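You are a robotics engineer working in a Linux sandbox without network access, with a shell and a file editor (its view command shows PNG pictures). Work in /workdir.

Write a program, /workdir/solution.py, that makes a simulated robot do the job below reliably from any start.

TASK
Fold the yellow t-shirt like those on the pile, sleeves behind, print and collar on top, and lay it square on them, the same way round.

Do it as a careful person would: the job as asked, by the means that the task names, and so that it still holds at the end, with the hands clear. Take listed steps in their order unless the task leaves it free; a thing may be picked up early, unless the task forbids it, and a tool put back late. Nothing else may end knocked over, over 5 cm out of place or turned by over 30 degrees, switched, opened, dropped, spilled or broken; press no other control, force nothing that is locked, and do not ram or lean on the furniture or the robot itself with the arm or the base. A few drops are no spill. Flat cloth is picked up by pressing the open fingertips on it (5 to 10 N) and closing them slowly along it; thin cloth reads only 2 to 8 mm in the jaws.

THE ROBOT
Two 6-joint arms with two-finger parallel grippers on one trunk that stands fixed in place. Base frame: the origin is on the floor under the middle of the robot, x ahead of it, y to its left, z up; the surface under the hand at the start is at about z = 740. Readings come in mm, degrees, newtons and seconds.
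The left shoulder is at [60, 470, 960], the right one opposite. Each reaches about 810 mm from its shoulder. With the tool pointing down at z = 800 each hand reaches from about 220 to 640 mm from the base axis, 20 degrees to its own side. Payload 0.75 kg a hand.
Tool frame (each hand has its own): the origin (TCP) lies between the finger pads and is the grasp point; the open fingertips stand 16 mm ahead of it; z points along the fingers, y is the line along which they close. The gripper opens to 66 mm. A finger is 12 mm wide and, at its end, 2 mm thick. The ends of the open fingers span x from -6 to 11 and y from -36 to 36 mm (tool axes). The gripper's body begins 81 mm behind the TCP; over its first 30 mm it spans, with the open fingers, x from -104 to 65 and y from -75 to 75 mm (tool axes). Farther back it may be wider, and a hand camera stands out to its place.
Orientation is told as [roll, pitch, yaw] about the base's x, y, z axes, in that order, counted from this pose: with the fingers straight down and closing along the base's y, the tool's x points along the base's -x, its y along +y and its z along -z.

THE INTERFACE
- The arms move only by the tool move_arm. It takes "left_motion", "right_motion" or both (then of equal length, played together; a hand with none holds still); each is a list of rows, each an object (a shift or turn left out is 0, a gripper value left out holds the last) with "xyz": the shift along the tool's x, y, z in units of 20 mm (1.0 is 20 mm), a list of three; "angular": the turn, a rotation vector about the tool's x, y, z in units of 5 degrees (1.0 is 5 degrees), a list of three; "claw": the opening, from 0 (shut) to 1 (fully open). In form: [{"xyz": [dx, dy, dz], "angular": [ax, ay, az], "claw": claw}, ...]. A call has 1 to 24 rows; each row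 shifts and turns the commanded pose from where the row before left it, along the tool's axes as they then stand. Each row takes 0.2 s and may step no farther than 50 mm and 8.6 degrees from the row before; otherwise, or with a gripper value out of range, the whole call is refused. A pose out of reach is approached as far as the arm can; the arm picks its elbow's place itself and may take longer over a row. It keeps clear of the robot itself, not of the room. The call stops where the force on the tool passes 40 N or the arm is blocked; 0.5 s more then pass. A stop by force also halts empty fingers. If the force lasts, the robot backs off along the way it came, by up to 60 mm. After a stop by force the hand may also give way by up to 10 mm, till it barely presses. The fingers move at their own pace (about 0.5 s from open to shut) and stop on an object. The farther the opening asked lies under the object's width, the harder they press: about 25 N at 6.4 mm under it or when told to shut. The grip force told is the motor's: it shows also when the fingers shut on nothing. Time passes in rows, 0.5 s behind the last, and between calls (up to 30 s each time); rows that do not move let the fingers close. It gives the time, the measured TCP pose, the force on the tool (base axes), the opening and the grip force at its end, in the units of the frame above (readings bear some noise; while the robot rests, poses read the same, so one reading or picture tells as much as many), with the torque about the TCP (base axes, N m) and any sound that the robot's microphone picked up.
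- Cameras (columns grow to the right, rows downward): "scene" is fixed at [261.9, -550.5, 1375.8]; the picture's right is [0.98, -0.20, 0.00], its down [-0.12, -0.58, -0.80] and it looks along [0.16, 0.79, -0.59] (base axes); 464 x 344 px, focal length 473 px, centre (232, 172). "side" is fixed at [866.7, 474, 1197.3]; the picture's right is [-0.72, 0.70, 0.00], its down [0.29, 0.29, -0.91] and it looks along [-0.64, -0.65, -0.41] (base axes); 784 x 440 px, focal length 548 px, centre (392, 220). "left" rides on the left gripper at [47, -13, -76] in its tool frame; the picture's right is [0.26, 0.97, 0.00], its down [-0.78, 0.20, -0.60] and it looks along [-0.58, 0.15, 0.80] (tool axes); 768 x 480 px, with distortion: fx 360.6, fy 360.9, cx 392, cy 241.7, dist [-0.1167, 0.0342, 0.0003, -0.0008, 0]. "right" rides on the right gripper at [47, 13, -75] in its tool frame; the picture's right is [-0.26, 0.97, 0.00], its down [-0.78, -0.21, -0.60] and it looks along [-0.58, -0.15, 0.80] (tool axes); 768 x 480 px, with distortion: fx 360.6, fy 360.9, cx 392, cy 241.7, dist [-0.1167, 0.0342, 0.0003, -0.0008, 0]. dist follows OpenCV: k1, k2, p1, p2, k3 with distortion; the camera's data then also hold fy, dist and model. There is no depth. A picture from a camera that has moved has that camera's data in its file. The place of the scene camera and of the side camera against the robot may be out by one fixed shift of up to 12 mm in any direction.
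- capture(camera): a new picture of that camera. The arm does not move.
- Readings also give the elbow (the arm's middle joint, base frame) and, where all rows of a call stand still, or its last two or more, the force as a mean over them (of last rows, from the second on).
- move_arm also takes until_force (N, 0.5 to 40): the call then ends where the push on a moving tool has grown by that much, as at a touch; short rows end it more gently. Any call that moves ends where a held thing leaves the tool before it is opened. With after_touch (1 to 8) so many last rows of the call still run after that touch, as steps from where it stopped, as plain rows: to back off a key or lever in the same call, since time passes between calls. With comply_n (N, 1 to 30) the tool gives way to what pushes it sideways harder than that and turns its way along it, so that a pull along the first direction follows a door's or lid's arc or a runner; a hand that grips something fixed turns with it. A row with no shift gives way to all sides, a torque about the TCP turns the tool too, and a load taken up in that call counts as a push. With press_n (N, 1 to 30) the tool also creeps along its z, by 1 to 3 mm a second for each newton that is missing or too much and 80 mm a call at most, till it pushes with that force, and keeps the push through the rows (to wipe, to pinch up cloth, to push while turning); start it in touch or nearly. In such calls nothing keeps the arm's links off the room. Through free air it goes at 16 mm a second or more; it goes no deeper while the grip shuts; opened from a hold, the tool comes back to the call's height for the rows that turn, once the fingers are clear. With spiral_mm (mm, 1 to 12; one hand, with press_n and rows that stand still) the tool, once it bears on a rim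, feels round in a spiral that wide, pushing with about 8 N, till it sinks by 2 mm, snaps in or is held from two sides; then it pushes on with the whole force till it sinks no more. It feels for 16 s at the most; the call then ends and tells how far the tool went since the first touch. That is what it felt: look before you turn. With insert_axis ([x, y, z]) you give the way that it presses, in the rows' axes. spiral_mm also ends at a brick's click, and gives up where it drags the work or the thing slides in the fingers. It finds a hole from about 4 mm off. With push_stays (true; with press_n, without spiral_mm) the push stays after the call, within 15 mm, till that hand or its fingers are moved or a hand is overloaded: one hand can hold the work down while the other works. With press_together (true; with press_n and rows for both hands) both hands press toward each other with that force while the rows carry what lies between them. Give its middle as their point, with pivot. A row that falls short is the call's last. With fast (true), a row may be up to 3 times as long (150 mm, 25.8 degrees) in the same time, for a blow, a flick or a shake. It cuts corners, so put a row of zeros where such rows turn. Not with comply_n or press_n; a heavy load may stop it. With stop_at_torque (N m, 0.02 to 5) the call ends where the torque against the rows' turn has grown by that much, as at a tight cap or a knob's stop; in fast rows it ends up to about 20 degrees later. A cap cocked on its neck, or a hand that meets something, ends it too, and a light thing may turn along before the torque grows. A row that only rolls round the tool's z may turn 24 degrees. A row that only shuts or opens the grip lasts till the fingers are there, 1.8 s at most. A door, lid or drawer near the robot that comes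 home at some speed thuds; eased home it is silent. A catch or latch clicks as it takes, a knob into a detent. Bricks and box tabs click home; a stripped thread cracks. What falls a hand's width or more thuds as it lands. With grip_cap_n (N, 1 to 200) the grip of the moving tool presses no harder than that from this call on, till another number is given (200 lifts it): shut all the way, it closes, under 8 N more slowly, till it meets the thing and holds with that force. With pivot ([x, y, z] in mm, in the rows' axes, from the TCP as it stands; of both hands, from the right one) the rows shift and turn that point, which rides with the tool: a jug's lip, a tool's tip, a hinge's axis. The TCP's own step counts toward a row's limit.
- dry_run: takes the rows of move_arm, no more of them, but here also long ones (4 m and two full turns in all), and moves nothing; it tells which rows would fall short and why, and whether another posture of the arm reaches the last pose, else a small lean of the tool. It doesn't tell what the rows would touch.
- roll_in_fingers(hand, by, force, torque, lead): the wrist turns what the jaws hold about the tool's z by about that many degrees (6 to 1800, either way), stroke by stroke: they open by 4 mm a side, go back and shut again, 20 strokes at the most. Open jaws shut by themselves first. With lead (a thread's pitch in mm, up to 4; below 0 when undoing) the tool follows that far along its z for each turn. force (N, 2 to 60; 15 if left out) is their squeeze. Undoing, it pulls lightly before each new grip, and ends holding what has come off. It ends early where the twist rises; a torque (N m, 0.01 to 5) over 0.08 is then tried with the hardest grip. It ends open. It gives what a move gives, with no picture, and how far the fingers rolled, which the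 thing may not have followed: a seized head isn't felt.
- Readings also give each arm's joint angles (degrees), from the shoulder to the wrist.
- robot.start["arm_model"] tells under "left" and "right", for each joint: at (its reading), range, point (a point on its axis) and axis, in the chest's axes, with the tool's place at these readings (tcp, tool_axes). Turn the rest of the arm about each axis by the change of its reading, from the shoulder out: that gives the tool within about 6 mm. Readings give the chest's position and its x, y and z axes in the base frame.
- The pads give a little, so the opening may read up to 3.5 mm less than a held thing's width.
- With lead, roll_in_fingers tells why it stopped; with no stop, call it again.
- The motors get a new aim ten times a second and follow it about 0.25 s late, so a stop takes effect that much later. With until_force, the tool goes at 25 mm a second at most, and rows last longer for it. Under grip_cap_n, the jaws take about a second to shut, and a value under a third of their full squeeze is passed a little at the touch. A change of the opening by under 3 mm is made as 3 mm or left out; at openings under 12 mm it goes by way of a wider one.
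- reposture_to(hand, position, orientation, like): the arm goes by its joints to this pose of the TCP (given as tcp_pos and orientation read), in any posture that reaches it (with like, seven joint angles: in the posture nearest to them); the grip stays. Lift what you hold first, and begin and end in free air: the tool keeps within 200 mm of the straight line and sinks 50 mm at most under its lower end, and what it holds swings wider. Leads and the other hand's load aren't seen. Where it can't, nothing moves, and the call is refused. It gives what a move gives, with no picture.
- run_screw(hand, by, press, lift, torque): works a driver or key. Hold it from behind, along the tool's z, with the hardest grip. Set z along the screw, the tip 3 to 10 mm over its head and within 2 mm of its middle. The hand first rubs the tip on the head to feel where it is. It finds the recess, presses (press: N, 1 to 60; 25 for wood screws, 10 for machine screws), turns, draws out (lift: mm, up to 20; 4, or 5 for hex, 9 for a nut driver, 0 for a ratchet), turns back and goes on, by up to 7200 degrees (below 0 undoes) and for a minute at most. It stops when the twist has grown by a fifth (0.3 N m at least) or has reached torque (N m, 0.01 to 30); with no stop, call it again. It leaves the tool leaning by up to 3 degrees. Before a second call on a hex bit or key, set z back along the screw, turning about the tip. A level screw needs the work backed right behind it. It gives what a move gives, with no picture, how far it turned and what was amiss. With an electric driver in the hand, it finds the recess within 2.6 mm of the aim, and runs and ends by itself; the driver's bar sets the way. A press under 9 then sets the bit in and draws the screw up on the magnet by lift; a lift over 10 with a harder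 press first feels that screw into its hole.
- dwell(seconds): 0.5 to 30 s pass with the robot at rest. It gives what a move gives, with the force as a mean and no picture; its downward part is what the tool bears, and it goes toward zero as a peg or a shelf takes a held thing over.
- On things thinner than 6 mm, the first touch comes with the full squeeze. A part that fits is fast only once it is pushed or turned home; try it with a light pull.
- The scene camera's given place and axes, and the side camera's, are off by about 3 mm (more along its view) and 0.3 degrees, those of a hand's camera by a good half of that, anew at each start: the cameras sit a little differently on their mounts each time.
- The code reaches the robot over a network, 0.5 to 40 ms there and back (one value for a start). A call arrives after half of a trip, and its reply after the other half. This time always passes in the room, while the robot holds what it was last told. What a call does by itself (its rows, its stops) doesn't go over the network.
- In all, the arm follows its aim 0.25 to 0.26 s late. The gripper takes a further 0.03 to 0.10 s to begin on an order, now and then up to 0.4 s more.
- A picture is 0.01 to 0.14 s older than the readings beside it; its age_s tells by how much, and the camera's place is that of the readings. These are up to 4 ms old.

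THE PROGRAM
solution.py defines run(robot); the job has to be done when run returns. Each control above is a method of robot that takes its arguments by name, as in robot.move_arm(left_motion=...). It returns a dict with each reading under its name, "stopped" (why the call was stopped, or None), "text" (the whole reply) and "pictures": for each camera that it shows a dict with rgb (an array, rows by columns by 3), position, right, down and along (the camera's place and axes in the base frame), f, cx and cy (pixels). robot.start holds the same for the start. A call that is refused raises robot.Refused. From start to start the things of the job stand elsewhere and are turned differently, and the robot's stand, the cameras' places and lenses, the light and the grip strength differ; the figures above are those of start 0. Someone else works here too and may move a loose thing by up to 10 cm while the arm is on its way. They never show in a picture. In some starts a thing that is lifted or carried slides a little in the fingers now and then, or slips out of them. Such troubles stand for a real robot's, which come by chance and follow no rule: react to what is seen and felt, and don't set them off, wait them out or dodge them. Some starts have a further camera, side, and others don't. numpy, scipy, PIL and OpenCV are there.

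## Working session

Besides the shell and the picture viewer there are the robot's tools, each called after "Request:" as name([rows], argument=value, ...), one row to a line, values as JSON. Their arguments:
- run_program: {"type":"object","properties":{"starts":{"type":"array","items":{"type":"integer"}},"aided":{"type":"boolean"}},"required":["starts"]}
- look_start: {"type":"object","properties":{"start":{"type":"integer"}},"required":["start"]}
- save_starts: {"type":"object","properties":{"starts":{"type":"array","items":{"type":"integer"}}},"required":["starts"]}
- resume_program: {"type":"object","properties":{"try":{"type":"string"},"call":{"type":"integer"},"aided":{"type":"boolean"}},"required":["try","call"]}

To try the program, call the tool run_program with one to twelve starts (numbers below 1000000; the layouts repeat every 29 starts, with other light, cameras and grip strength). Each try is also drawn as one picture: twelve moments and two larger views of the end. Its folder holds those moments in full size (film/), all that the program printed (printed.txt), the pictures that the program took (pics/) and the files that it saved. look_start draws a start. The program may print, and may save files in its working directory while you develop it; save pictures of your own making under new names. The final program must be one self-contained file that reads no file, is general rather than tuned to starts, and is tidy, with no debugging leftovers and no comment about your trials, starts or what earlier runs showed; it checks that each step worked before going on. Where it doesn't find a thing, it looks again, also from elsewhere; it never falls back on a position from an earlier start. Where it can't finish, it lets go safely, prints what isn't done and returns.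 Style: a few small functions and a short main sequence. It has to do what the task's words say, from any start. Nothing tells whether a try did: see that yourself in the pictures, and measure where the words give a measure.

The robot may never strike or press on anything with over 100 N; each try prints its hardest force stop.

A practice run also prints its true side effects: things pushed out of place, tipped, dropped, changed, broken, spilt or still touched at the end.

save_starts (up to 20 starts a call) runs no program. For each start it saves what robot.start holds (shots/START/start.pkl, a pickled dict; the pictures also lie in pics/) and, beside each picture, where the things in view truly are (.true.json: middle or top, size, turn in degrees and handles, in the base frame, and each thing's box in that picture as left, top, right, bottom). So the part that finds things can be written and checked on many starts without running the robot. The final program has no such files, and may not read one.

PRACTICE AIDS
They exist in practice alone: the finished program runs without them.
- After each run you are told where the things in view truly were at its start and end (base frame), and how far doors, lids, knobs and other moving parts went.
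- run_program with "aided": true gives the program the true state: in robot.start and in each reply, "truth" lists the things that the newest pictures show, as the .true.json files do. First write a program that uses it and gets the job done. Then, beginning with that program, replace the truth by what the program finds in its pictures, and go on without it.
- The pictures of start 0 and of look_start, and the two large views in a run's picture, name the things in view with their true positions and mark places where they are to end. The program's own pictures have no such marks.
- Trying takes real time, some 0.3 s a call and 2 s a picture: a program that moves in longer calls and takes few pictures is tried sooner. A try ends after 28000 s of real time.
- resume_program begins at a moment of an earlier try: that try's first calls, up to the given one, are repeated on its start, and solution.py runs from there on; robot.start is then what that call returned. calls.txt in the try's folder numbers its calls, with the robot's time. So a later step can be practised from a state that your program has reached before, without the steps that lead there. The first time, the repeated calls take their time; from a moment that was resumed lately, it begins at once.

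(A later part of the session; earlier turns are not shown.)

```bash
cd /workdir && cat src/a_move.py && cat src/b_see.py
```

```text
"""Folds the t-shirt like those on the pile and lays it on them.

Places on the table are complex numbers x + iy (mm), angles are degrees, heights count from the table's top.
A pose is [x, y, z, lean towards x, lean towards y, yaw]; the fingers close across the yaw.
"""
from contextlib import suppress
from typing import NamedTuple

import cv2
import numpy as np
from scipy import ndimage
from scipy.optimize import least_squares
from scipy.spatial.transform import Rotation

TABLE = 740.0
LENGTH, WIDTH, PILE_HEIGHT = 244, 215, 41
HANDS = ("left", "right")
SHOULDER = {"left": np.array([60., 470, 960]), "right": np.array([60., -470, 960])}
DOWN = np.diag([-1., 1, -1])


class Setback(Exception):
    """A step did not work."""


def check(condition, complaint):
    if not condition:
        raise Setback(complaint)


def heading(angle):
    return np.exp(1j * np.radians(angle))


def bearing(z):
    return np.angle(z, deg=True)


def unit(z):
    return z / (abs(z) + 1e-9)


def wrap(angle, period=360):
    return (angle + period / 2) % period - period / 2


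def flat(points):
    return points[..., 0] + 1j * points[..., 1]


class Frame(NamedTuple):
    """A place and a direction on the table."""
    origin: complex
    axis: complex

    def world(self, z):
        return self.origin + self.axis * z

    def local(self, z):
        return (z - self.origin) / self.axis


# ---------------------------------------------------------------- moving

def pose(place, height, yaw, lean=0j):
    return np.array([place.real, place.imag, TABLE + height, lean.real, lean.imag, yaw])


def raised(p, by):
    return p + [0, 0, by, 0, 0, 0]


def rotation(p):
    lean = Rotation.from_rotvec([p[4], -p[3], 0], degrees=True)
    return (lean * Rotation.from_euler("z", p[5], degrees=True)).as_matrix() @ DOWN


def outward(hand, place):
    return bearing(place - flat(SHOULDER[hand]))


def slack(hand, position, leans):
    """How far inside the arm's range the tool is at this position, for each of these leans."""
    leans = np.radians(np.atleast_2d(leans))
    tilt = np.linalg.norm(leans, axis=1)
    tool = np.c_[leans * np.sinc(tilt / np.pi)[:, None], -np.cos(tilt)]
    wrist = position - 200 * tool - SHOULDER[hand]
    radius, span = abs(flat(wrist)), np.linalg.norm(wrist, axis=1)
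    slope, bend = np.arctan2(radius, wrist[:, 2]), np.arccos(np.minimum(span / 606, 1))
    forearm = np.c_[wrist[:, :2] * (np.sin(slope + bend) / radius)[:, None], np.cos(slope + bend)]
    pitch = np.degrees(np.arccos(np.clip((forearm * tool).sum(1), -1, 1)))
    return np.min([595 - span, 2 * (78.8 - np.degrees(slope - bend)), 2 * (120 - pitch)], axis=0)


def reachable(hand, p):
    """The pose, leaning away from the shoulder as far as the arm needs."""
    most = 110 * heading(outward(hand, flat(p)))
    leans = np.linspace(p[3:5], (most.real, most.imag), 220)
    return np.r_[p[:3], leans[np.minimum(slack(hand, p[:3], leans), 0).argmax()], p[5]]


def touching(hand, place, yaw, tilt=0, top=0):
    """The pose with both fingertips on a surface round this place, tilted as far as the arm needs."""
    for tilt in np.arange(tilt, 47.):
        p = pose(place, top, yaw, tilt * heading(yaw))
        axes = rotation(p)
        p[:2] -= (axes @ [5, 0, 16])[:2]
        p[2] -= min((axes @ [x, 0, 16])[2] for x in (-6, 11))
        if slack(hand, p[:3], p[3:5])[0] >= 0:
            break
    return p


def closing(hand, place, along, tilt=0, top=0):
    """The touching pose that closes as nearly along this direction as the arm can."""
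    out = outward(hand, place)
    bias = -25 if hand == "left" else 25
    off = wrap(bearing(along) + 90 - out - bias, 180) + bias
    for cut in range(0, 120, 5):
        p = touching(hand, place, out + np.sign(off) * max(abs(off) - cut, 0), tilt, top)
        if slack(hand, p[:3], p[3:5])[0] >= 0:
            return p
    raise Setback(f"the {hand} hand does not reach the cloth")


def viewpoint(hand, place, height=520):
    """A pose whose camera sees this place from above, between the open fingers."""
    side = 1 if hand == "left" else -1
    at = place + 175j * side
    out = outward(hand, at)
    return pose(at, height, out - 160 * side, 36 * heading(out))


class Arms:
    """Moves the hands along lists of poses."""

    def __init__(self, robot):
        self.robot, self.reply = robot, robot.start
        self.goal = {hand: self.measured(hand) for hand in HANDS}
        self.sent = dict(self.goal)

    def measured(self, hand):
        position = np.array(self.reply[hand + "_tcp_pos"], float)
        axes = Rotation.from_euler("xyz", self.reply[hand + "_orientation"], degrees=True).as_matrix() @ DOWN
        lean = unit(flat(axes[:, 2])) * np.degrees(np.arccos(np.clip(-axes[2, 2], -1, 1)))
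        p = np.r_[position, lean.real, lean.imag, 0]
        out = outward(hand, flat(p))
        p[5] = out + wrap(-bearing(flat((rotation(p).T @ axes)[:, 0])) - out)
        return p

    def rows(self, legs, step, turn):
        """Equally many rows for each hand, from the first pose of its leg to the second."""
        paths = {hand: np.array([self.sent[hand], *(reachable(hand, p) for p in np.linspace(*leg, 13)[1:])])
                 for hand, leg in legs.items()}
        cost = np.zeros(12)
        for path in paths.values():
            turns = Rotation.from_matrix([rotation(p).T @ rotation(q) for p, q in zip(path, path[1:])])
            shifts = np.linalg.norm(np.diff(path[:, :3], axis=0), axis=1)
            cost = np.max([cost, shifts / step, np.degrees(turns.magnitude()) / turn], axis=0)
        time = np.r_[0, np.cumsum(cost + 1e-6)]
        ticks = np.linspace(0, time[-1], int(time[-1]) + 2)
        rows = {}
        for hand, path in paths.items():
            self.goal[hand], self.sent[hand] = legs[hand][1], path[-1]
            path = np.array([np.interp(ticks, time, column) for column in path.T]).T
            rows[hand] = [{"xyz": list(rotation(p).T @ (q - p)[:3] / 20),
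                           "angular": list(Rotation.from_matrix(rotation(p).T @ rotation(q)).as_rotvec(True) / 5)}
                          for p, q in zip(path, path[1:])]
        return rows

    def call(self, rows, **options):
        """Plays the rows; tells whether the arms could follow them all."""
        self.reply = self.robot.move_arm(**{hand + "_motion": rows[hand] for hand in rows}, **options)
        short = self.reply["stopped"] or "out of reach" in self.reply["text"]
        for hand in rows if short else ():
            self.goal[hand] = self.sent[hand] = self.measured(hand)
        check(not self.reply["stopped"], self.reply["stopped"])
        return not short

    def go(self, paths, step=48, turn=8, opening=None, **options):
        """paths gives each moving hand a pose or a list of poses; step may be a list, one for each leg."""
        paths = {hand: np.atleast_2d(path) for hand, path in paths.items()}
        rows = {hand: [] for hand in paths}
        for i, size in enumerate(np.broadcast_to(step, max(map(len, paths.values())))):
            legs = {hand: (self.goal[hand], path[min(i, len(path) - 1)]) for hand, path in paths.items()}
            for hand, leg in self.rows(legs, size, turn).items():
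                rows[hand] += leg if opening is None else [dict(row, claw=opening / 66) for row in leg]
        for i in range(0, max(map(len, rows.values())), 24):
            if not self.call({hand: rows[hand][i:i + 24] for hand in rows}, **options):
                if max(np.linalg.norm((path[-1] - self.goal[hand])[:3]) for hand, path in paths.items()) > 30:
                    check(max(map(len, paths.values())) > 1, "a pose is out of reach")
                    self.go({hand: path[-1] for hand, path in paths.items()}, np.max(step), turn, opening, **options)
                return

    def swift(self, paths, opening=66):
        self.go(paths, step=90, turn=22, opening=opening, fast=True)

    def grip(self, hands, opening, **options):
        self.call({hand: [{"claw": opening / 66}] for hand in hands}, **options)

    def holds(self, hand):
        return self.reply[hand + "_gripper_width"] > 1 and self.reply[hand + "_gripper_force"] > 5


# ---------------------------------------------------------------- seeing

CELL, CORNER, SHAPE = 2.0, 120 - 780j, (410, 720)
GRID = CORNER + CELL * flat(np.stack(np.indices(SHAPE), -1))
ASIDE = {"left": 440 + 250j, "right": 440 - 340j}
FINGERS = ([(0, 120), (300, 108), (300, 180), (140, 480), (0, 480)],
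           [(480, 200), (508, 165), (768, 285), (768, 480), (525, 480)])


def blur(image, sigma):
    return cv2.GaussianBlur(image.astype(np.float32), (0, 0), sigma)


def morph(mask, kind, radius):
    disc = cv2.getStructuringElement(cv2.MORPH_ELLIPSE, (2 * int(radius / CELL) + 1,) * 2)
    return cv2.morphologyEx(mask.astype(np.uint8), kind, disc) > 0


def patches(mask, least=5000):
    """The connected parts of a mask with more than this area, the largest first."""
    _, labels, stats, _ = cv2.connectedComponentsWithStats(mask.astype(np.uint8))
    areas = stats[1:, cv2.CC_STAT_AREA] * CELL ** 2
    return [labels == i + 1 for i in np.argsort(-areas) if areas[i] > least]


class View:
    """One picture, with a correction (turn in degrees, shift in mm) of its camera's pose."""

    def __init__(self, name, picture, fix=(0,) * 6):
        self.picture, self.fix = picture, np.array(fix, float)
        self.doubt = np.repeat((3, 6) if name in HANDS else (.3, 8), 3)
        free = np.ones(picture["rgb"].shape[:2], np.uint8)
        for finger in map(np.array, FINGERS if name in HANDS else ()):
            if name == "right":
                finger[:, 0] = np.where(finger[:, 0] < 768, 784 - finger[:, 0], 0)
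            cv2.fillPoly(free, [finger], 0)
        self.layers = np.dstack([np.log(blur(picture["rgb"], .7) + 3), free]).astype(np.float32)

    def camera(self, fix):
        axes = np.array([self.picture[key] for key in ("right", "down", "along")], float)
        return self.picture["position"] + fix[3:], cv2.Rodrigues(np.radians(fix[:3]))[0].T @ axes

    def rays(self, places, height=0):
        position, axes = self.camera(self.fix)
        return (np.stack([places.real, places.imag, np.full(places.shape, TABLE + height)], -1) - position) @ axes.T

    def hits(self, rays, fix):
        position, axes = self.camera(fix)
        rays = rays @ axes
        return flat(position) + flat(rays) * (TABLE - position[2]) / rays[:, 2]

    def from_above(self, height=0):
        """On the grid at this height: the logarithm of the colours, how steeply they are seen, and where wood is."""
        p, rays = self.picture, self.rays(GRID, height)
        k1, k2 = p.get("dist", (0, 0))[:2]
        u = rays[..., :2] / np.maximum(rays[..., 2:], 1)
        r = np.minimum((u ** 2).sum(-1, keepdims=True), 3)
        u = u * (1 + k1 * r + k2 * r * r) * (p["f"], p.get("fy", p["f"])) + (p["cx"], p["cy"])
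        top = cv2.remap(self.layers, np.clip(u, -9, 9999).astype(np.float32), None, cv2.INTER_LINEAR)
        steep = (p["position"][2] - TABLE - height) / np.linalg.norm(rays, axis=-1)
        steep *= (top[..., 3] > .99) & (steep > .33)
        red, yellow = top[..., 0] - top[..., 1], top[..., 1] - top[..., 2]
        wood = (steep > 0) & (top[..., 1] > 3.2) & (red > .08) & (yellow < .36) & (yellow < red)
        return top[..., :3], steep, wood

    def read_grain(self):
        colour, _, wood = self.from_above()
        self.wood = mask = morph(wood, cv2.MORPH_ERODE, 6).astype(np.float32)

        def mean(image, sigma):
            return blur(image * mask, sigma) / (blur(mask, sigma) + 1e-4)

        bands = [mean(c, 1.5) - mean(c, 7) for c in (colour[..., 0] - colour[..., 2], colour.mean(-1))]
        self.grain = np.dstack([band * mask / (np.sqrt(mean(band ** 2, 14)) + 1e-3) for band in bands])


def grain_matches(a, b, reach, half=22):
    """Pairs of places at which two views show the same patch of the wood's grain."""
    size = 2 * half + 1
    cover = [cv2.blur(view.wood, (size, size), borderType=cv2.BORDER_CONSTANT) for view in (a, b)]
    pairs = []
    for i, j in np.argwhere(((cover[0] > .85) & (cover[1] > .6))[half:-half:18, half:-half:18]) * 18:
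        i0, j0 = max(i - reach, 0), max(j - reach, 0)
        patch = a.grain[i:i + size, j:j + size]
        score = cv2.matchTemplate(b.grain[i0:i + size + reach, j0:j + size + reach], patch, cv2.TM_CCORR)
        u, v = np.unravel_index(score.argmax(), score.shape)
        if score[u, v] > .42 * patch.size and 0 < u < score.shape[0] - 1 and 0 < v < score.shape[1] - 1:
            pairs.append([GRID[i + half, j + half], GRID[i0 + u + half, j0 + v + half]])
    return np.array(pairs)


def register(views, known=()):
    """Corrects the views' poses until they agree on the grain, with each other and with the known ones."""
    everyone = [*views, *known]
    for reach, tolerance in (40, 10), (12, 3), (5, 2):
        for view in views:
            view.read_grain()
        links = [(i, j, a.rays(pairs[:, 0]), b.rays(pairs[:, 1]))
                 for i, a in enumerate(views) for j, b in enumerate(everyone) if j > i
                 for pairs in [grain_matches(a, b, reach)] if len(pairs) >= 4]

        def misfit(x):
            fixes = [*x.reshape(-1, 6), *(view.fix for view in known)]
            out = [fix / view.doubt for fix, view in zip(fixes, views)]
            for i, j, a, b in links:
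                gap = (everyone[i].hits(a, fixes[i]) - everyone[j].hits(b, fixes[j])) / tolerance
                size = abs(gap) ** 2 + 1e-9
                out.append((.5 * gap * np.sqrt(np.log1p(size) / size)).view(float))
            return np.concatenate(out)

        best = least_squares(misfit, np.ravel([view.fix for view in views]), max_nfev=20).x
        for view, fix in zip(views, best.reshape(-1, 6)):
            view.fix = fix


def below_median(image, radius=30):
    """By how much each cell lies under the median of its surroundings."""
    return cv2.medianBlur(np.clip(image * 100 + 100, 0, 255).astype(np.uint8), int(radius / CELL) * 2 + 1) / 100 - 1 - image


class Top:
    """Where the views together show wood, yellow cloth and its print, seen from above."""

    def __init__(self, views, height=4, left_edge=np.inf):
        yellow, self.wood, self.seen = np.zeros((3, *SHAPE), bool)
        ink, best = np.zeros((2, *SHAPE))
        for view in views:
            colour, steep, wood = view.from_above(height)
            if not wood.any():
                continue
            red, green, blue = np.moveaxis(colour - np.median(colour[wood], axis=0), -1, 0)
            cloth = (steep > 0) & (green - blue > np.interp(green, (.35, .9), (.34, .12)))
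            cloth &= np.where(GRID.imag < left_edge, green > -1, (green > .1) & (green - blue > .34))
            clear = cv2.distanceTransform((steep > 0).astype(np.uint8), cv2.DIST_L2, 3).clip(max=8)
            merit = clear * steep ** 2 * np.where(morph(cloth | wood, cv2.MORPH_CLOSE, 24), 1, .01)
            use = merit > best
            best[use], yellow[use], self.wood[use], self.seen[use] = merit[use], cloth[use], wood[use], True
            ink[use] = np.minimum(below_median(red - blue), 1.5 * below_median(red))[use]
        yellow = morph(yellow, cv2.MORPH_OPEN, 2)
        self.cloth = ndimage.binary_fill_holes(yellow | morph(yellow, cv2.MORPH_CLOSE, 14) & ~self.wood)
        self.ink = np.maximum(ink - .07, 0) * morph(self.cloth, cv2.MORPH_ERODE, 10)

    def left_edge(self):
        """The y at which the table ends on the left."""
        rows = (GRID[:, 0].real > 300) & (GRID[:, 0].real < 780)
        share = self.wood[rows].sum(0) / ((self.seen & ~self.cloth)[rows].sum(0) + 1)
        beyond = (GRID[0].imag > 0) & (share < .75)
        return GRID[0].imag[beyond].min(initial=GRID.imag.max())

    def logo(self, mask):
        """The frame of the print on this cloth (in its ring, towards the collar), or None."""
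        ink = self.ink * mask
        dense = blur(ink, 5)
        if dense.max() < .2:
            return None
        ring = GRID.flat[dense.argmax()]
        for _ in range(3):
            ring = np.average(GRID, weights=ink * (abs(GRID - ring) < 26))
        text = ink * (abs(GRID - ring) > 30) * (abs(GRID - ring) < 95)
        if text.sum() < 10:
            return None
        return Frame(ring, unit(ring - np.average(GRID, weights=text)))


def resampled(line, step=4):
    length = np.r_[0, np.cumsum(abs(np.diff(line)))]
    return np.interp(np.arange(0, length[-1], step), length, line)


def outline(mask):
    """Points round the mask, clockwise and 4 mm apart."""
    contours = cv2.findContours(mask.astype(np.uint8), cv2.RETR_EXTERNAL, cv2.CHAIN_APPROX_NONE)[0]
    line = CORNER + CELL * flat(max(contours, key=len)[:, 0, ::-1])
    line = ndimage.gaussian_filter1d(line, 2, mode="wrap")
    return resampled(line if (line.conj() * np.roll(line, 1)).imag.sum() > 0 else line[::-1])


class Box(NamedTuple):
    """A rectangle of cloth; its frame lies in its middle."""
    frame: Frame
    length: float
    width: float
    bulge: float


def box(mask, axis):
    """The rectangle whose sides follow the mask's edges, with its length roughly along this axis."""
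    line = outline(mask)
    edges = np.roll(line, 10) - line
    for _ in range(4):
        off = wrap(bearing(edges / axis), 90)
        axis = axis * heading(np.average(off, weights=1 / (1 + (off / 12) ** 4)))
    z = line / axis
    middle = complex(z.real.max() + z.real.min(), z.imag.max() + z.imag.min()) / 2
    z = z - middle
    ends, sides = z.real[abs(z.imag) < .75 * z.imag.max()], z.imag[abs(z.real) < .7 * z.real.max()]
    low, high = (complex(*(sign * np.percentile(sign * v[sign * v > 0], 70) for v in (ends, sides))) for sign in (-1, 1))
    size, z = high - low, z - (high + low) / 2
    bulge = np.maximum(abs(z.real) - size.real / 2, abs(z.imag) - size.imag / 2).max()
    return Box(Frame((middle + (high + low) / 2) * axis, axis), size.real, size.imag, bulge)


# The flat shirt's outline from the collar over one shoulder: real parts count towards the hem, imaginary ones sideways.
COLLAR = [-53j, 14 - 30j, 19, 14 + 30j, 53j, 42 + 146j]
SLEEVE = [108 + 268j, 205 + 218j]


def matches(line, corners):
    """For each point of the outline: the frame that fits these corners to it from there on, and the misfit."""
    model = resampled(np.array(corners))
    runs = line[(np.arange(len(line))[:, None] + np.arange(len(model))) % len(line)]
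    axes = unit(runs @ (model - model.mean()).conj())
    origins = runs.mean(1) - axes * model.mean()
    return origins, axes, np.sqrt((abs(origins[:, None] + axes[:, None] * model - runs) ** 2).mean(1))


def collar(line):
    """The shirt's frame at its collar, and whether the collar, a shoulder and its sleeve show clearly."""
    rough = matches(line, COLLAR + SLEEVE)[2]
    origins, axes, fine = matches(line, COLLAR)
    i = (rough + 2 * fine).argmin()
    return Frame(origins[i], axes[i]), rough[i] < 16 and fine[i] < 7.5


def farthest(line, direction):
    return line[(line / direction).real.argmax()]


class Eyes:
    """Looks at the table with the hands' cameras and the scene camera."""

    def __init__(self, robot, arms):
        self.robot, self.arms = robot, arms
        pictures = robot.start["pictures"]
        fixed = [View(name, pictures[name]) for name in ("scene", "side") if name in pictures]
        self.views = self.pictures(**ASIDE)
        self.known = fixed + self.views
        register(self.known)
        for view in self.known:
            view.read_grain()
        self.views.append(fixed[0])
        self.left_edge = Top(self.views).left_edge()
        self.pile = None

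    def pictures(self, **places):
        """Pictures of these places; any other empty hand gets out of the way."""
        idle = {hand: place for hand, place in ASIDE.items() if not self.arms.holds(hand)}
        self.arms.swift({hand: viewpoint(hand, place) for hand, place in {**idle, **places}.items()})
        return [View(hand, self.robot.capture(camera=hand)["pictures"][hand]) for hand in places]

    def look(self, scene=True, **places):
        self.views = self.pictures(**places)
        register(self.views, self.known)
        if scene:
            self.views.append(View("scene", self.robot.capture(camera="scene")["pictures"]["scene"], self.known[0].fix))

    def top(self, height=4):
        return Top(self.views, height, self.left_edge)

    def find_pile(self):
        """Notes the rectangle of the pile, with its axis towards the collars; tells whether it showed clearly."""
        top = self.top(PILE_HEIGHT - 9)
        masks = [mask for mask in patches(morph(top.cloth, cv2.MORPH_OPEN, 12), 20000) if GRID[mask].mean().imag < 0]
        if not masks:
            return False
        mask = min(masks, key=lambda mask: GRID[mask].mean().imag)
        logo = top.logo(mask)
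        found = box(mask, logo.axis if logo else 1)
        clear = bool(logo) and found.bulge < 15 and abs(found.length - LENGTH) < 25 and abs(found.width - WIDTH) < 20
        if clear or not self.pile:
            self.pile = found
        return clear

    def loose_cloth(self, top, least):
        """The patches of cloth beside the pile."""
        z = self.pile.frame.local(GRID)
        masks = patches(top.cloth & ((abs(z.real) > LENGTH / 2 + 26) | (abs(z.imag) > WIDTH / 2 + 26)), least)
        check(masks, "the shirt is not in sight")
        return masks

    def shirt(self):
        """The mask of the shirt on the table, and whether its print shows."""
        top = self.top()
        mask = self.loose_cloth(top, 12000)[0]
        return mask, (top.ink * mask).sum() * CELL ** 2 > 280
```

```bash
cd /workdir && cat src/c_job.py && cat src/dbg.py && cat tmp/build.py
```

```text
# ---------------------------------------------------------------- handling cloth

def set_down(arms, poses, opening, press):
    """Brings the open fingertips down to these touching poses and past them, allowing for the arms' lag."""
    arms.swift({hand: raised(p, 90) for hand, p in poses.items()}, opening)
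    arms.go({hand: raised(p, 28) for hand, p in poses.items()}, step=32)
    lag = {hand: np.r_[(arms.sent[hand] - arms.measured(hand))[:3].clip(-12, 12), 0, 0, 0] for hand in poses}
    arms.go({hand: raised(p + lag[hand], -press) for hand, p in poses.items()}, step=16)


class Bite(NamedTuple):
    """Where the jaws are centred, the direction in which they close, and the way farther into the cloth."""
    place: complex
    along: complex
    inward: complex
    tilt: float = 0


def take(arms, bites, opening, top=0):
    """Pinches the cloth with each hand; one that comes up empty tries again farther in."""
    poses, empty = {}, list(bites)
    for attempt in range(3):
        for hand in empty:
            place, along, inward, tilt = bites[hand]
            poses[hand] = closing(hand, place + 8 * attempt * inward, along, tilt, top)
        set_down(arms, {hand: poses[hand] for hand in empty}, opening, 3 + 2 * attempt)
        arms.grip(empty, 0, grip_cap_n=25)
        empty = [hand for hand in bites if not arms.holds(hand)]
        if not empty:
            return poses
    raise Setback("the fingers found no hold on the cloth")


def carry(arms, paths, step=48):
    arms.go(paths, step)
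    check(all(map(arms.holds, paths)), "the cloth slipped out of the fingers")


def let_go(arms, hands, opening=28, back=15):
    """Opens the fingers, draws them out of the cloth and lifts them."""
    arms.grip(hands, opening)
    clear = {hand: arms.sent[hand] - np.r_[back * rotation(arms.sent[hand])[:, 2], 0, 0, 0] for hand in hands}
    arms.go({hand: [raised(p, 12), raised(p, 85)] for hand, p in clear.items()}, step=[25, 40])


def lay(arms, ends, yaws, drop, starts):
    """Lifts the shirt by both hands, sets its lower edge down far off and draws it flat towards the robot."""
    lift, draw = {}, {}
    for hand, end, yaw, x in zip(HANDS, ends, yaws, starts):
        now, far = arms.goal[hand], complex(x, end.imag)
        lift[hand] = [pose(flat(now), max(160, now[2] - TABLE), now[5]),
                      pose((flat(now) + far) / 2 - 40, drop + 20, yaw, 10), pose(far, drop + 45, yaw, 20)]
        draw[hand] = [pose(far, drop + 15, yaw, 20), pose(end + 60, 85, yaw, 30), pose(end, 24, yaw, 30)]
    carry(arms, lift)
    carry(arms, draw)


def nudge(arms, hand, place, shift, turn, top=0):
    """Slides and turns the folded shirt with the open fingertips pressed on its middle."""
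    yaw = outward(hand, place + shift / 2) - turn / 2
    path = [touching(hand, place + k * shift, yaw + k * turn, top=top) for k in (0, 1)]
    tilt = max(abs(flat(p[3:])) for p in path)
    path = [touching(hand, place + k * shift, yaw + k * turn, tilt, top) for k in np.linspace(0, 1, 4)]
    set_down(arms, {hand: path[0]}, 66, 0)
    lag = arms.goal[hand] - path[0]
    arms.go({hand: [p + lag for p in path[1:]]}, step=20, turn=6)
    arms.go({hand: raised(arms.goal[hand], 80)})


def put_down(arms):
    """After a setback: lays whatever the hands still hold on the free part of the table."""
    holders = [hand for hand in HANDS if arms.holds(hand)]
    for hand in reversed(HANDS):
        with suppress(Setback):
            if hand in holders[:1]:
                side = 1 if hand == "left" else -1
                yaw, now = outward(hand, 420 + 100j), arms.goal[hand]
                arms.go({hand: [pose(flat(now), max(200, now[2] - TABLE), now[5]), pose(430 + 100j, 450, yaw),
                                pose(400 + 100j + 110j * side, 70, yaw)]})
        with suppress(Setback):
            let_go(arms, [hand], 50)
            arms.swift({hand: viewpoint(hand, SURVEY[hand])})


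# ---------------------------------------------------------------- the job

SURVEY = {"left": 450 + 275j, "right": 430 - 25j}
FOLD, NEAR_X = 112, 312


def hem_place(eyes, wanted):
    """The y nearest to the wanted one at which the hem stays clear of the pile."""
    corners = eyes.pile.frame.world(np.array([1 + 1j, 1 - 1j, -1 + 1j, -1 - 1j]) * LENGTH / 2)
    return max(wanted, corners.imag.max() + 35)


def loose_end(mask):
    """A bite on the free sleeve's tip, or else on the corner that sticks out to the right."""
    line, middle = outline(mask), GRID[mask].mean()
    frame, clear = collar(line)
    line = line[abs(line - flat(SHOULDER["left"])) < 720]
    check(len(line), "the shirt is out of reach")
    if clear and mask.sum() * CELL ** 2 > 90000:
        out = frame.axis * heading(105)
    else:
        end = line[(.6 * abs(line - middle) + .4 * (middle - line).imag).argmax()]
        line = line[abs(line - end) < 75]
        out = unit(line.mean() - middle) * heading(-25)
    return Bite(farthest(line, out) - 23 * out, 1j * out, -out)


def shoulder_bite(frame):
    if VAR["shoulder"] == "u":
        return Bite(frame.world(28 + 1j * FOLD), frame.axis, frame.axis)
    return Bite(frame.world(50 + 1j * FOLD), 1j * frame.axis, frame.axis)


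def spread(arms, eyes):
    """Hangs the shirt from a loose end and lays it out between that and its lowest corner, which stays held."""
    take(arms, {"left": loose_end(eyes.shirt()[0])}, 52)
    arms.swift({"right": viewpoint("right", SURVEY["right"])})
    carry(arms, {"left": [pose(400 + 100j, 260, -47), pose(400 + 30j, 630, -52, 70 * heading(-52))]})
    carry(arms, {"left": [pose(400 + 70j, 450, -50, 60 * heading(-50)), pose(400 + 260j, 340, -32, 40 * heading(-32))]})
    eyes.look(scene=False, right=SURVEY["right"])
    cloth = GRID[np.any(eyes.loose_cloth(eyes.top(), 1500), 0)]
    end = cloth.imag.min()
    check(end < 170, "the shirt's lowest corner is not on the table")
    take(arms, {"right": Bite(cloth[abs(cloth.imag - end - 20) < 8].mean(), 1, 1j)}, 52)
    y, span = hem_place(eyes, -170), min(555, 540 - end)
    lay(arms, (NEAR_X + 1j * (y + span), NEAR_X + 1j * y), (-90, 90), 300, (660, 660))
    let_go(arms, ["left"], 66)


def lay_out(arms, eyes):
    """Lays the shirt flat with its collar to the left; tells whether its front is up."""
    for _ in range(3):
        spread(arms, eyes)
        eyes.look(left=450 + 225j)
        mask, printed = eyes.shirt()
        frame, clear = collar(outline(mask))
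        if clear and abs(bearing(frame.axis * heading(120))) < 50:
            yaw = take(arms, {"left": shoulder_bite(frame)}, 40)["left"][5] - bearing(frame.axis) - 90
            y = hem_place(eyes, -70 if printed else -130)
            lay(arms, (NEAR_X + 20 + 1j * (y + 420), NEAR_X + 1j * y), (yaw, 90), 400, (780, 690))
            let_go(arms, HANDS)
            return not printed
        let_go(arms, ["right"])
        eyes.look(**SURVEY)
    raise Setback("the collar did not come to lie open")


def near_edge(line, frame):
    """The frame at the collar that runs along the near edge, that edge's distance from it, and its waviness."""
    z = frame.local(line)
    edge = z[(z.real > 70) & (z.real < 410) & (z.imag < z.imag.min() + 110)]
    fit = np.polyfit(edge.real, edge.imag, 1)
    return Frame(frame.origin, frame.axis * heading(np.degrees(fit[0]))), -fit[1], np.ptp(edge.imag - np.polyval(fit, edge.real))


def fold_near_side(arms, eyes, front_up):
    """Turns the shirt over by its far fold line until it lies on its front with the near side folded in."""
    for _ in range(4):
        eyes.look(**SURVEY)
        mask, printed = eyes.shirt()
        line, front_up = outline(mask), front_up or printed
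        frame, clear = collar(line)
        check(clear, "the collar does not show")
        along, half, waviness = near_edge(line, frame)
        corner = farthest(line, along.axis * heading(35))
        z = along.local(corner)
        note("flat", front_up, np.round(frame.origin), bearing(frame.axis), bearing(along.axis), half, waviness, np.round(z))
        if not front_up and 80 < half < 130 and waviness < 30 and 430 < z.real < 510 and 245 < half + z.imag < 325:
            return line, along, half
        check(z.real > 380, "the hem does not lie open")
        hem = np.roll(line, -abs(line - corner).argmin())[:26]
        inward = -1j * unit(hem[-1] - hem[5])
        bites = {"left": shoulder_bite(frame), "right": Bite(hem[15] + 3 * inward, inward, inward)}
        poses = take(arms, bites, 40)
        yaws = poses["left"][5] - bearing(frame.axis) - 90, poses["right"][5] - bearing(-inward) - 90
        y = hem_place(eyes, -70 if front_up else -130) + 15
        lay(arms, (NEAR_X + 1j * (y + 418), NEAR_X + 1j * y), yaws, 365, (790, 690))
        let_go(arms, HANDS)
        front_up = not front_up
    raise Setback("the near side did not fold straight")


def fold_far_side(arms, eyes, line, frame, half):
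    """Carries the far sleeve and the far corner of the hem over onto the back."""
    fold = 2 * np.clip(half, 103, 113) - half
    outs = {"left": frame.axis * heading(105), "right": frame.axis * heading(45)}
    corners = {hand: farthest(line, out) for hand, out in outs.items()}
    poses = take(arms, {hand: Bite(corners[hand] - 8 * out, out, -out) for hand, out in outs.items()}, 40)
    paths = {}
    for hand, height, yaw in ("left", VAR["high"], -90), ("right", 28, 90):
        z = frame.local(corners[hand] - 22 * outs[hand])
        radius = z.imag - fold
        reach = np.sqrt(max(radius ** 2 - (height - 11) ** 2, 0)) if hand == "left" else radius + 12
        paths[hand] = [pose(frame.world(complex(z.real, fold + (radius - reach + (radius + reach) * np.cos(k * np.pi)) / 2)),
                            26 + k * (height - 26) + .6 * radius * np.sin(k * np.pi),
                            poses[hand][5] + k * (yaw - poses[hand][5]), 45j * k * frame.axis) for k in np.linspace(.2, 1, 5)]
    carry(arms, paths)
    let_go(arms, HANDS, 34, 25)


def fold_hem(arms, eyes):
    """Draws the strip in by its hem and drops the hem on the shoulders."""
    eyes.look(**SURVEY)
    mask = eyes.shirt()[0]
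    frame, length, width, bulge = strip = box(mask, 1j)
    note("strip", np.round(frame.origin), bearing(frame.axis), strip[1:])
    check(420 < length < 510 and 170 < width < 250 and bulge < 45, "the sides are not folded square")
    z = frame.local(outline(mask))
    sides = z.imag[abs(z.real + length / 2 - 25) < 15]
    axis = frame.axis
    poses = take(arms, {"left": Bite(frame.world(complex(13 - length / 2, sides.min() + 13)), 1j * axis, axis * heading(45), 44),
                        "right": Bite(frame.world(complex(13 - length / 2, sides.max() - 13)), 1j * axis, axis * heading(-45), 35)}, 44)
    lift, drop = {}, {}
    for hand, side, sag, tilts in ("left", -1, 20, (42, 42, 42, 50, 55, 55)), ("right", 1, 0, (30, 25, 25, 35, 40, 40)):
        start = frame.world(complex(25 - length / 2, frame.local(flat(poses[hand])).imag + 4 * side))
        way = [pose(start + ahead * axis, height + sag * (height > 200), bearing(side * axis), tilt * side * axis)
               for (ahead, height), tilt in zip(((0, 150), (0, 295), (16, 210), (106, 150), (196, 90), (211, 160)), tilts)]
        lift[hand], drop[hand] = way[:5], way[5]
    carry(arms, {hand: way[:2] for hand, way in lift.items()}, 35)
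    carry(arms, {hand: way[2:] for hand, way in lift.items()}, 35)
    arms.grip(HANDS, 40)
    arms.go(drop, step=25)


def folded(eyes, axis):
    """The rectangle of the folded shirt on the table, and its mask."""
    mask = eyes.shirt()[0]
    found = box(mask, axis)
    note("bundle", np.round(found.frame.origin), bearing(found.frame.axis), found[1:])
    check(abs(found.length - LENGTH) < 50 and abs(found.width - WIDTH) < 45 and found.bulge < 45,
          "the shirt is not folded to the pile's size")
    return found, mask


def turn_over(arms, eyes):
    """Takes the folded shirt by its fold and rolls it over its collar end onto its back."""
    eyes.look(left=430 + 130j)
    frame, length, *_ = folded(eyes, 1j)[0]
    fold = frame.world(-length / 2)
    yaw = take(arms, {"left": Bite(fold + 10 * frame.axis, frame.axis, frame.axis)}, 46)["left"][5]
    way = (-10, 70, 0), (-60, 150, 0), (20, 170, 10), (130, 170, 20), (215, 150, 25), (285, 90, 30), (335, 40, 30)
    carry(arms, {"left": [pose(fold + ahead * frame.axis, height, yaw, -lean * frame.axis) for ahead, height, lean in way]}, 35)
    let_go(arms, ["left"], 33, 30)
    return Frame(fold + 220 * frame.axis, -frame.axis)


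def bring_beside_pile(arms, eyes, frame):
    """Turns and slides the folded shirt until it lies beside the pile, the same way round."""
    for attempt in range(6):
        places = {"left": frame.origin} if frame.origin.imag > -60 else {}
        eyes.look(right=(eyes.pile.frame.origin if places else (eyes.pile.frame.origin + frame.origin) / 2), **places)
        eyes.find_pile()
        found, mask = folded(eyes, frame.axis)
        frame, logo = found.frame, eyes.top(10).logo(mask)
        check(logo, "the print is not on top")
        pile = eyes.pile.frame
        shift, turn = pile.world(275j) - frame.origin, bearing(pile.axis / frame.axis)
        note("stage", np.round(pile.origin), bearing(pile.axis), eyes.pile[1:], np.round(shift), turn, np.round(frame.local(logo.origin)), bearing(logo.axis / frame.axis))
        if abs(shift) < 22 and abs(turn) < 6:
            return found, logo
        need = {hand: abs(frame.origin + np.array([0, shift]) - flat(SHOULDER[hand])).max() for hand in HANDS}
        hand = min(HANDS, key=need.get)
        if need[hand] > (615 if abs(turn) > 30 else 670):
            hand, z = min(HANDS, key=lambda hand: abs(frame.origin - flat(SHOULDER[hand]))), pile.local(415 + 0j)
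            shift = pile.world(complex(z.real, max(z.imag, 275))) - frame.origin
        nudge(arms, hand, frame.origin, shift, turn + 4 * np.sign(turn))
        frame = Frame(frame.origin + shift, pile.axis)
    raise Setback("the shirt did not come to lie beside the pile")


def draw_onto_pile(arms, eyes, shirt):
    """Takes the folded shirt by the side that faces the pile and draws it up onto it."""
    pile, across = eyes.pile.frame, 1j * shirt.frame.axis
    yaw = take(arms, {"right": Bite(shirt.frame.world(1j * (10 - shirt.width / 2)), across, across)}, 50)["right"][5]
    way = (150, 90), (120, 140), (60, 150), (-20, 130), (8 - shirt.width / 2, 75)
    carry(arms, {"right": [pose(pile.world(1j * side), height, yaw) for side, height in way]}, 35)
    let_go(arms, ["right"], 33, 30)


def square_up(arms, eyes, shirt, logo):
    """Finds the shirt on the pile by its print, and nudges it until it lies square."""
    pile = eyes.pile.frame
    for attempt in range(4):
        eyes.look(right=pile.origin)
        seen = eyes.top(PILE_HEIGHT + 10).logo(abs(GRID - pile.origin) < 170)
        check(seen, "the print does not show on the pile")
        frame = Frame(seen.world(logo.local(shirt.frame.origin)), seen.axis * shirt.frame.axis / logo.axis)
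        shift, turn = pile.origin - frame.origin, bearing(pile.axis / frame.axis)
        note("on pile", np.round(-shift / pile.axis), -turn)
        if abs(shift) < 8 and abs(turn) < 4 or attempt == 3:
            break
        check(abs(shift) < 50 and abs(turn) < 25, "the shirt lies askew on the pile")
        nudge(arms, "right", frame.origin, shift + 5 * unit(shift), turn + 2 * np.sign(turn), PILE_HEIGHT)
    check(abs(shift) < 18 and abs(turn) < 7, "the shirt lies askew on the pile")


def locate_pile(eyes):
    for place in 440 - 340j, 480 - 460j, 440 - 240j:
        if eyes.find_pile():
            return
        eyes.look(left=ASIDE['left'], right=eyes.pile.frame.origin if eyes.pile and place.imag == -340 else place)
    check(eyes.find_pile() or eyes.pile, "the pile is not in sight")


def run(robot):
    arms = Arms(robot)
    eyes = Eyes(robot, arms)
    for attempt in range(VAR["attempts"]):
        try:
            if attempt:
                eyes.look(**SURVEY)
            else:
                locate_pile(eyes)
            front_up = lay_out(arms, eyes)
            fold_far_side(arms, eyes, *fold_near_side(arms, eyes, front_up))
            fold_hem(arms, eyes)
            shirt, logo = bring_beside_pile(arms, eyes, turn_over(arms, eyes))
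            draw_onto_pile(arms, eyes, shirt)
            square_up(arms, eyes, shirt, logo)
            print("The shirt lies folded on the pile.")
            return
        except Setback as setback:
            print("Setback:", setback)
            put_down(arms)
    print("Not done: the shirt is not folded on the pile.")


# ================================================================ development only
import time as _time, traceback as _tb
np.set_printoptions(suppress=True, precision=1, linewidth=200)
_LOG = open("log.txt", "w")
VAR = dict(attempts=3, until=120, shoulder="u", high=55)
_S = dict(t=0, n=0, k=0)
def _f(a):
    if isinstance(a, (float, np.floating)): return f"{a:.1f}"
    if isinstance(a, tuple): return "(" + " ".join(map(_f, a)) + ")"
    return str(a)
def note(*a):
    print(f"{_S['t']:.0f}s #{_S['n']}", *map(_f, a), file=_LOG, flush=True)
class _Robot:
    def __init__(s, r): s.r, s.start, s.Refused = r, r.start, r.Refused
    def move_arm(s, **k):
        L = s.r.move_arm(**k); _S['t'] = L['t']; _S['n'] += 1
        extra = [l for l in L['text'].split('\n') if l and ':' not in l[:32] and 'joints allow' not in l]
        if L['stopped'] or extra: note("!!", L['stopped'], extra)
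        return L
    def capture(s, camera):
        L = s.r.capture(camera=camera); _S['n'] += 1
        for t in L.get('truth') or []:
            if 'own_corners' in t: _S['truth'] = t
            elif 'size' in t and t['centre'][2] > 760: _S['pile'] = t
        return L
_call = Arms.call
def _logged(s, rows, **o):
    ok = _call(s, rows, **o)
    for h in rows:
        note("  .", h, len(rows[h]), s.sent[h].round(), "err", (s.measured(h) - s.sent[h])[:3].round(), "F", np.round(s.reply[h + "_force"]), "w", s.reply[h + "_gripper_width"])
    return ok
Arms.call = _logged
def _save(eyes):
    im = np.zeros((*SHAPE, 3), np.uint8); best = np.zeros(SHAPE)
    for v in eyes.views:
        c, steep, _ = v.from_above(6); u = steep > best; best[u] = steep[u]; im[u] = np.clip(np.exp(c[u]) - 3, 0, 255)
    _S['k'] += 1
    cv2.imwrite(f"top{_S['k']:02d}_{_S.get('step')}.png", im[..., ::-1])
    t = _S.pop('truth', None)
    note("LOOK", _S['k'], _S.get('step'), "fix", [v.fix.round(2).tolist() for v in eyes.views])
    if t: note("  truth", {k: v for k, v in t.items() if k not in ("name", "box")}, _S.pop('pile', {}).get('centre'))
_look = Eyes.look
def _looked(s, *a, **k):
    _look(s, *a, **k); _save(s)
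Eyes.look = _looked
class _Enough(Exception): pass
def _wrap(name):
    f = globals()[name]
    def g(*a, **k):
        old = _S.get('step'); _S['step'] = name; note("STEP", name)
        if name == 'locate_pile': _save(a[0]); note('left edge', a[0].left_edge)
        try: return f(*a, **k)
        except Setback as e: note("SETBACK", name, e); raise
        finally:
            _S['step'] = old
            if name == 'put_down' and _S['t'] > VAR['until']: raise _Enough
    globals()[name] = g
for _n in "locate_pile spread lay_out fold_near_side fold_far_side fold_hem turn_over bring_beside_pile draw_onto_pile square_up put_down".split(): _wrap(_n)
_run = run
def run(robot):
    key = round(robot.start['left_tcp_pos'][0] + 1000 * robot.start['left_tcp_pos'][1])
    VAR.update(_VARIANTS.get(key, {})); note("VAR", VAR)
    try: _run(_Robot(robot))
    except _Enough: pass
    except Exception: note("CRASH", _tb.format_exc()); print('crash')
    note("END")
# build.py [final] | build.py "start:dict" ...
import sys,pickle
src=''.join(open(f'/workdir/src/{f}.py').read() for f in ('a_move','b_see','c_job'))
if sys.argv[1:]!=['final']:
    V={}
    for a in sys.argv[1:]:
        ss,d=a.split(':',1)
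        for s in ss.split(','):
            p=pickle.load(open(f'/workdir/shots/{s}/start.pkl','rb'))['left_tcp_pos']; V[round(p[0]+1000*p[1])]=eval(f'dict({d})')
    src+=open('/workdir/src/dbg.py').read()+f'_VARIANTS = {V!r}\n'
open('/workdir/solution.py','w').write(src)
```

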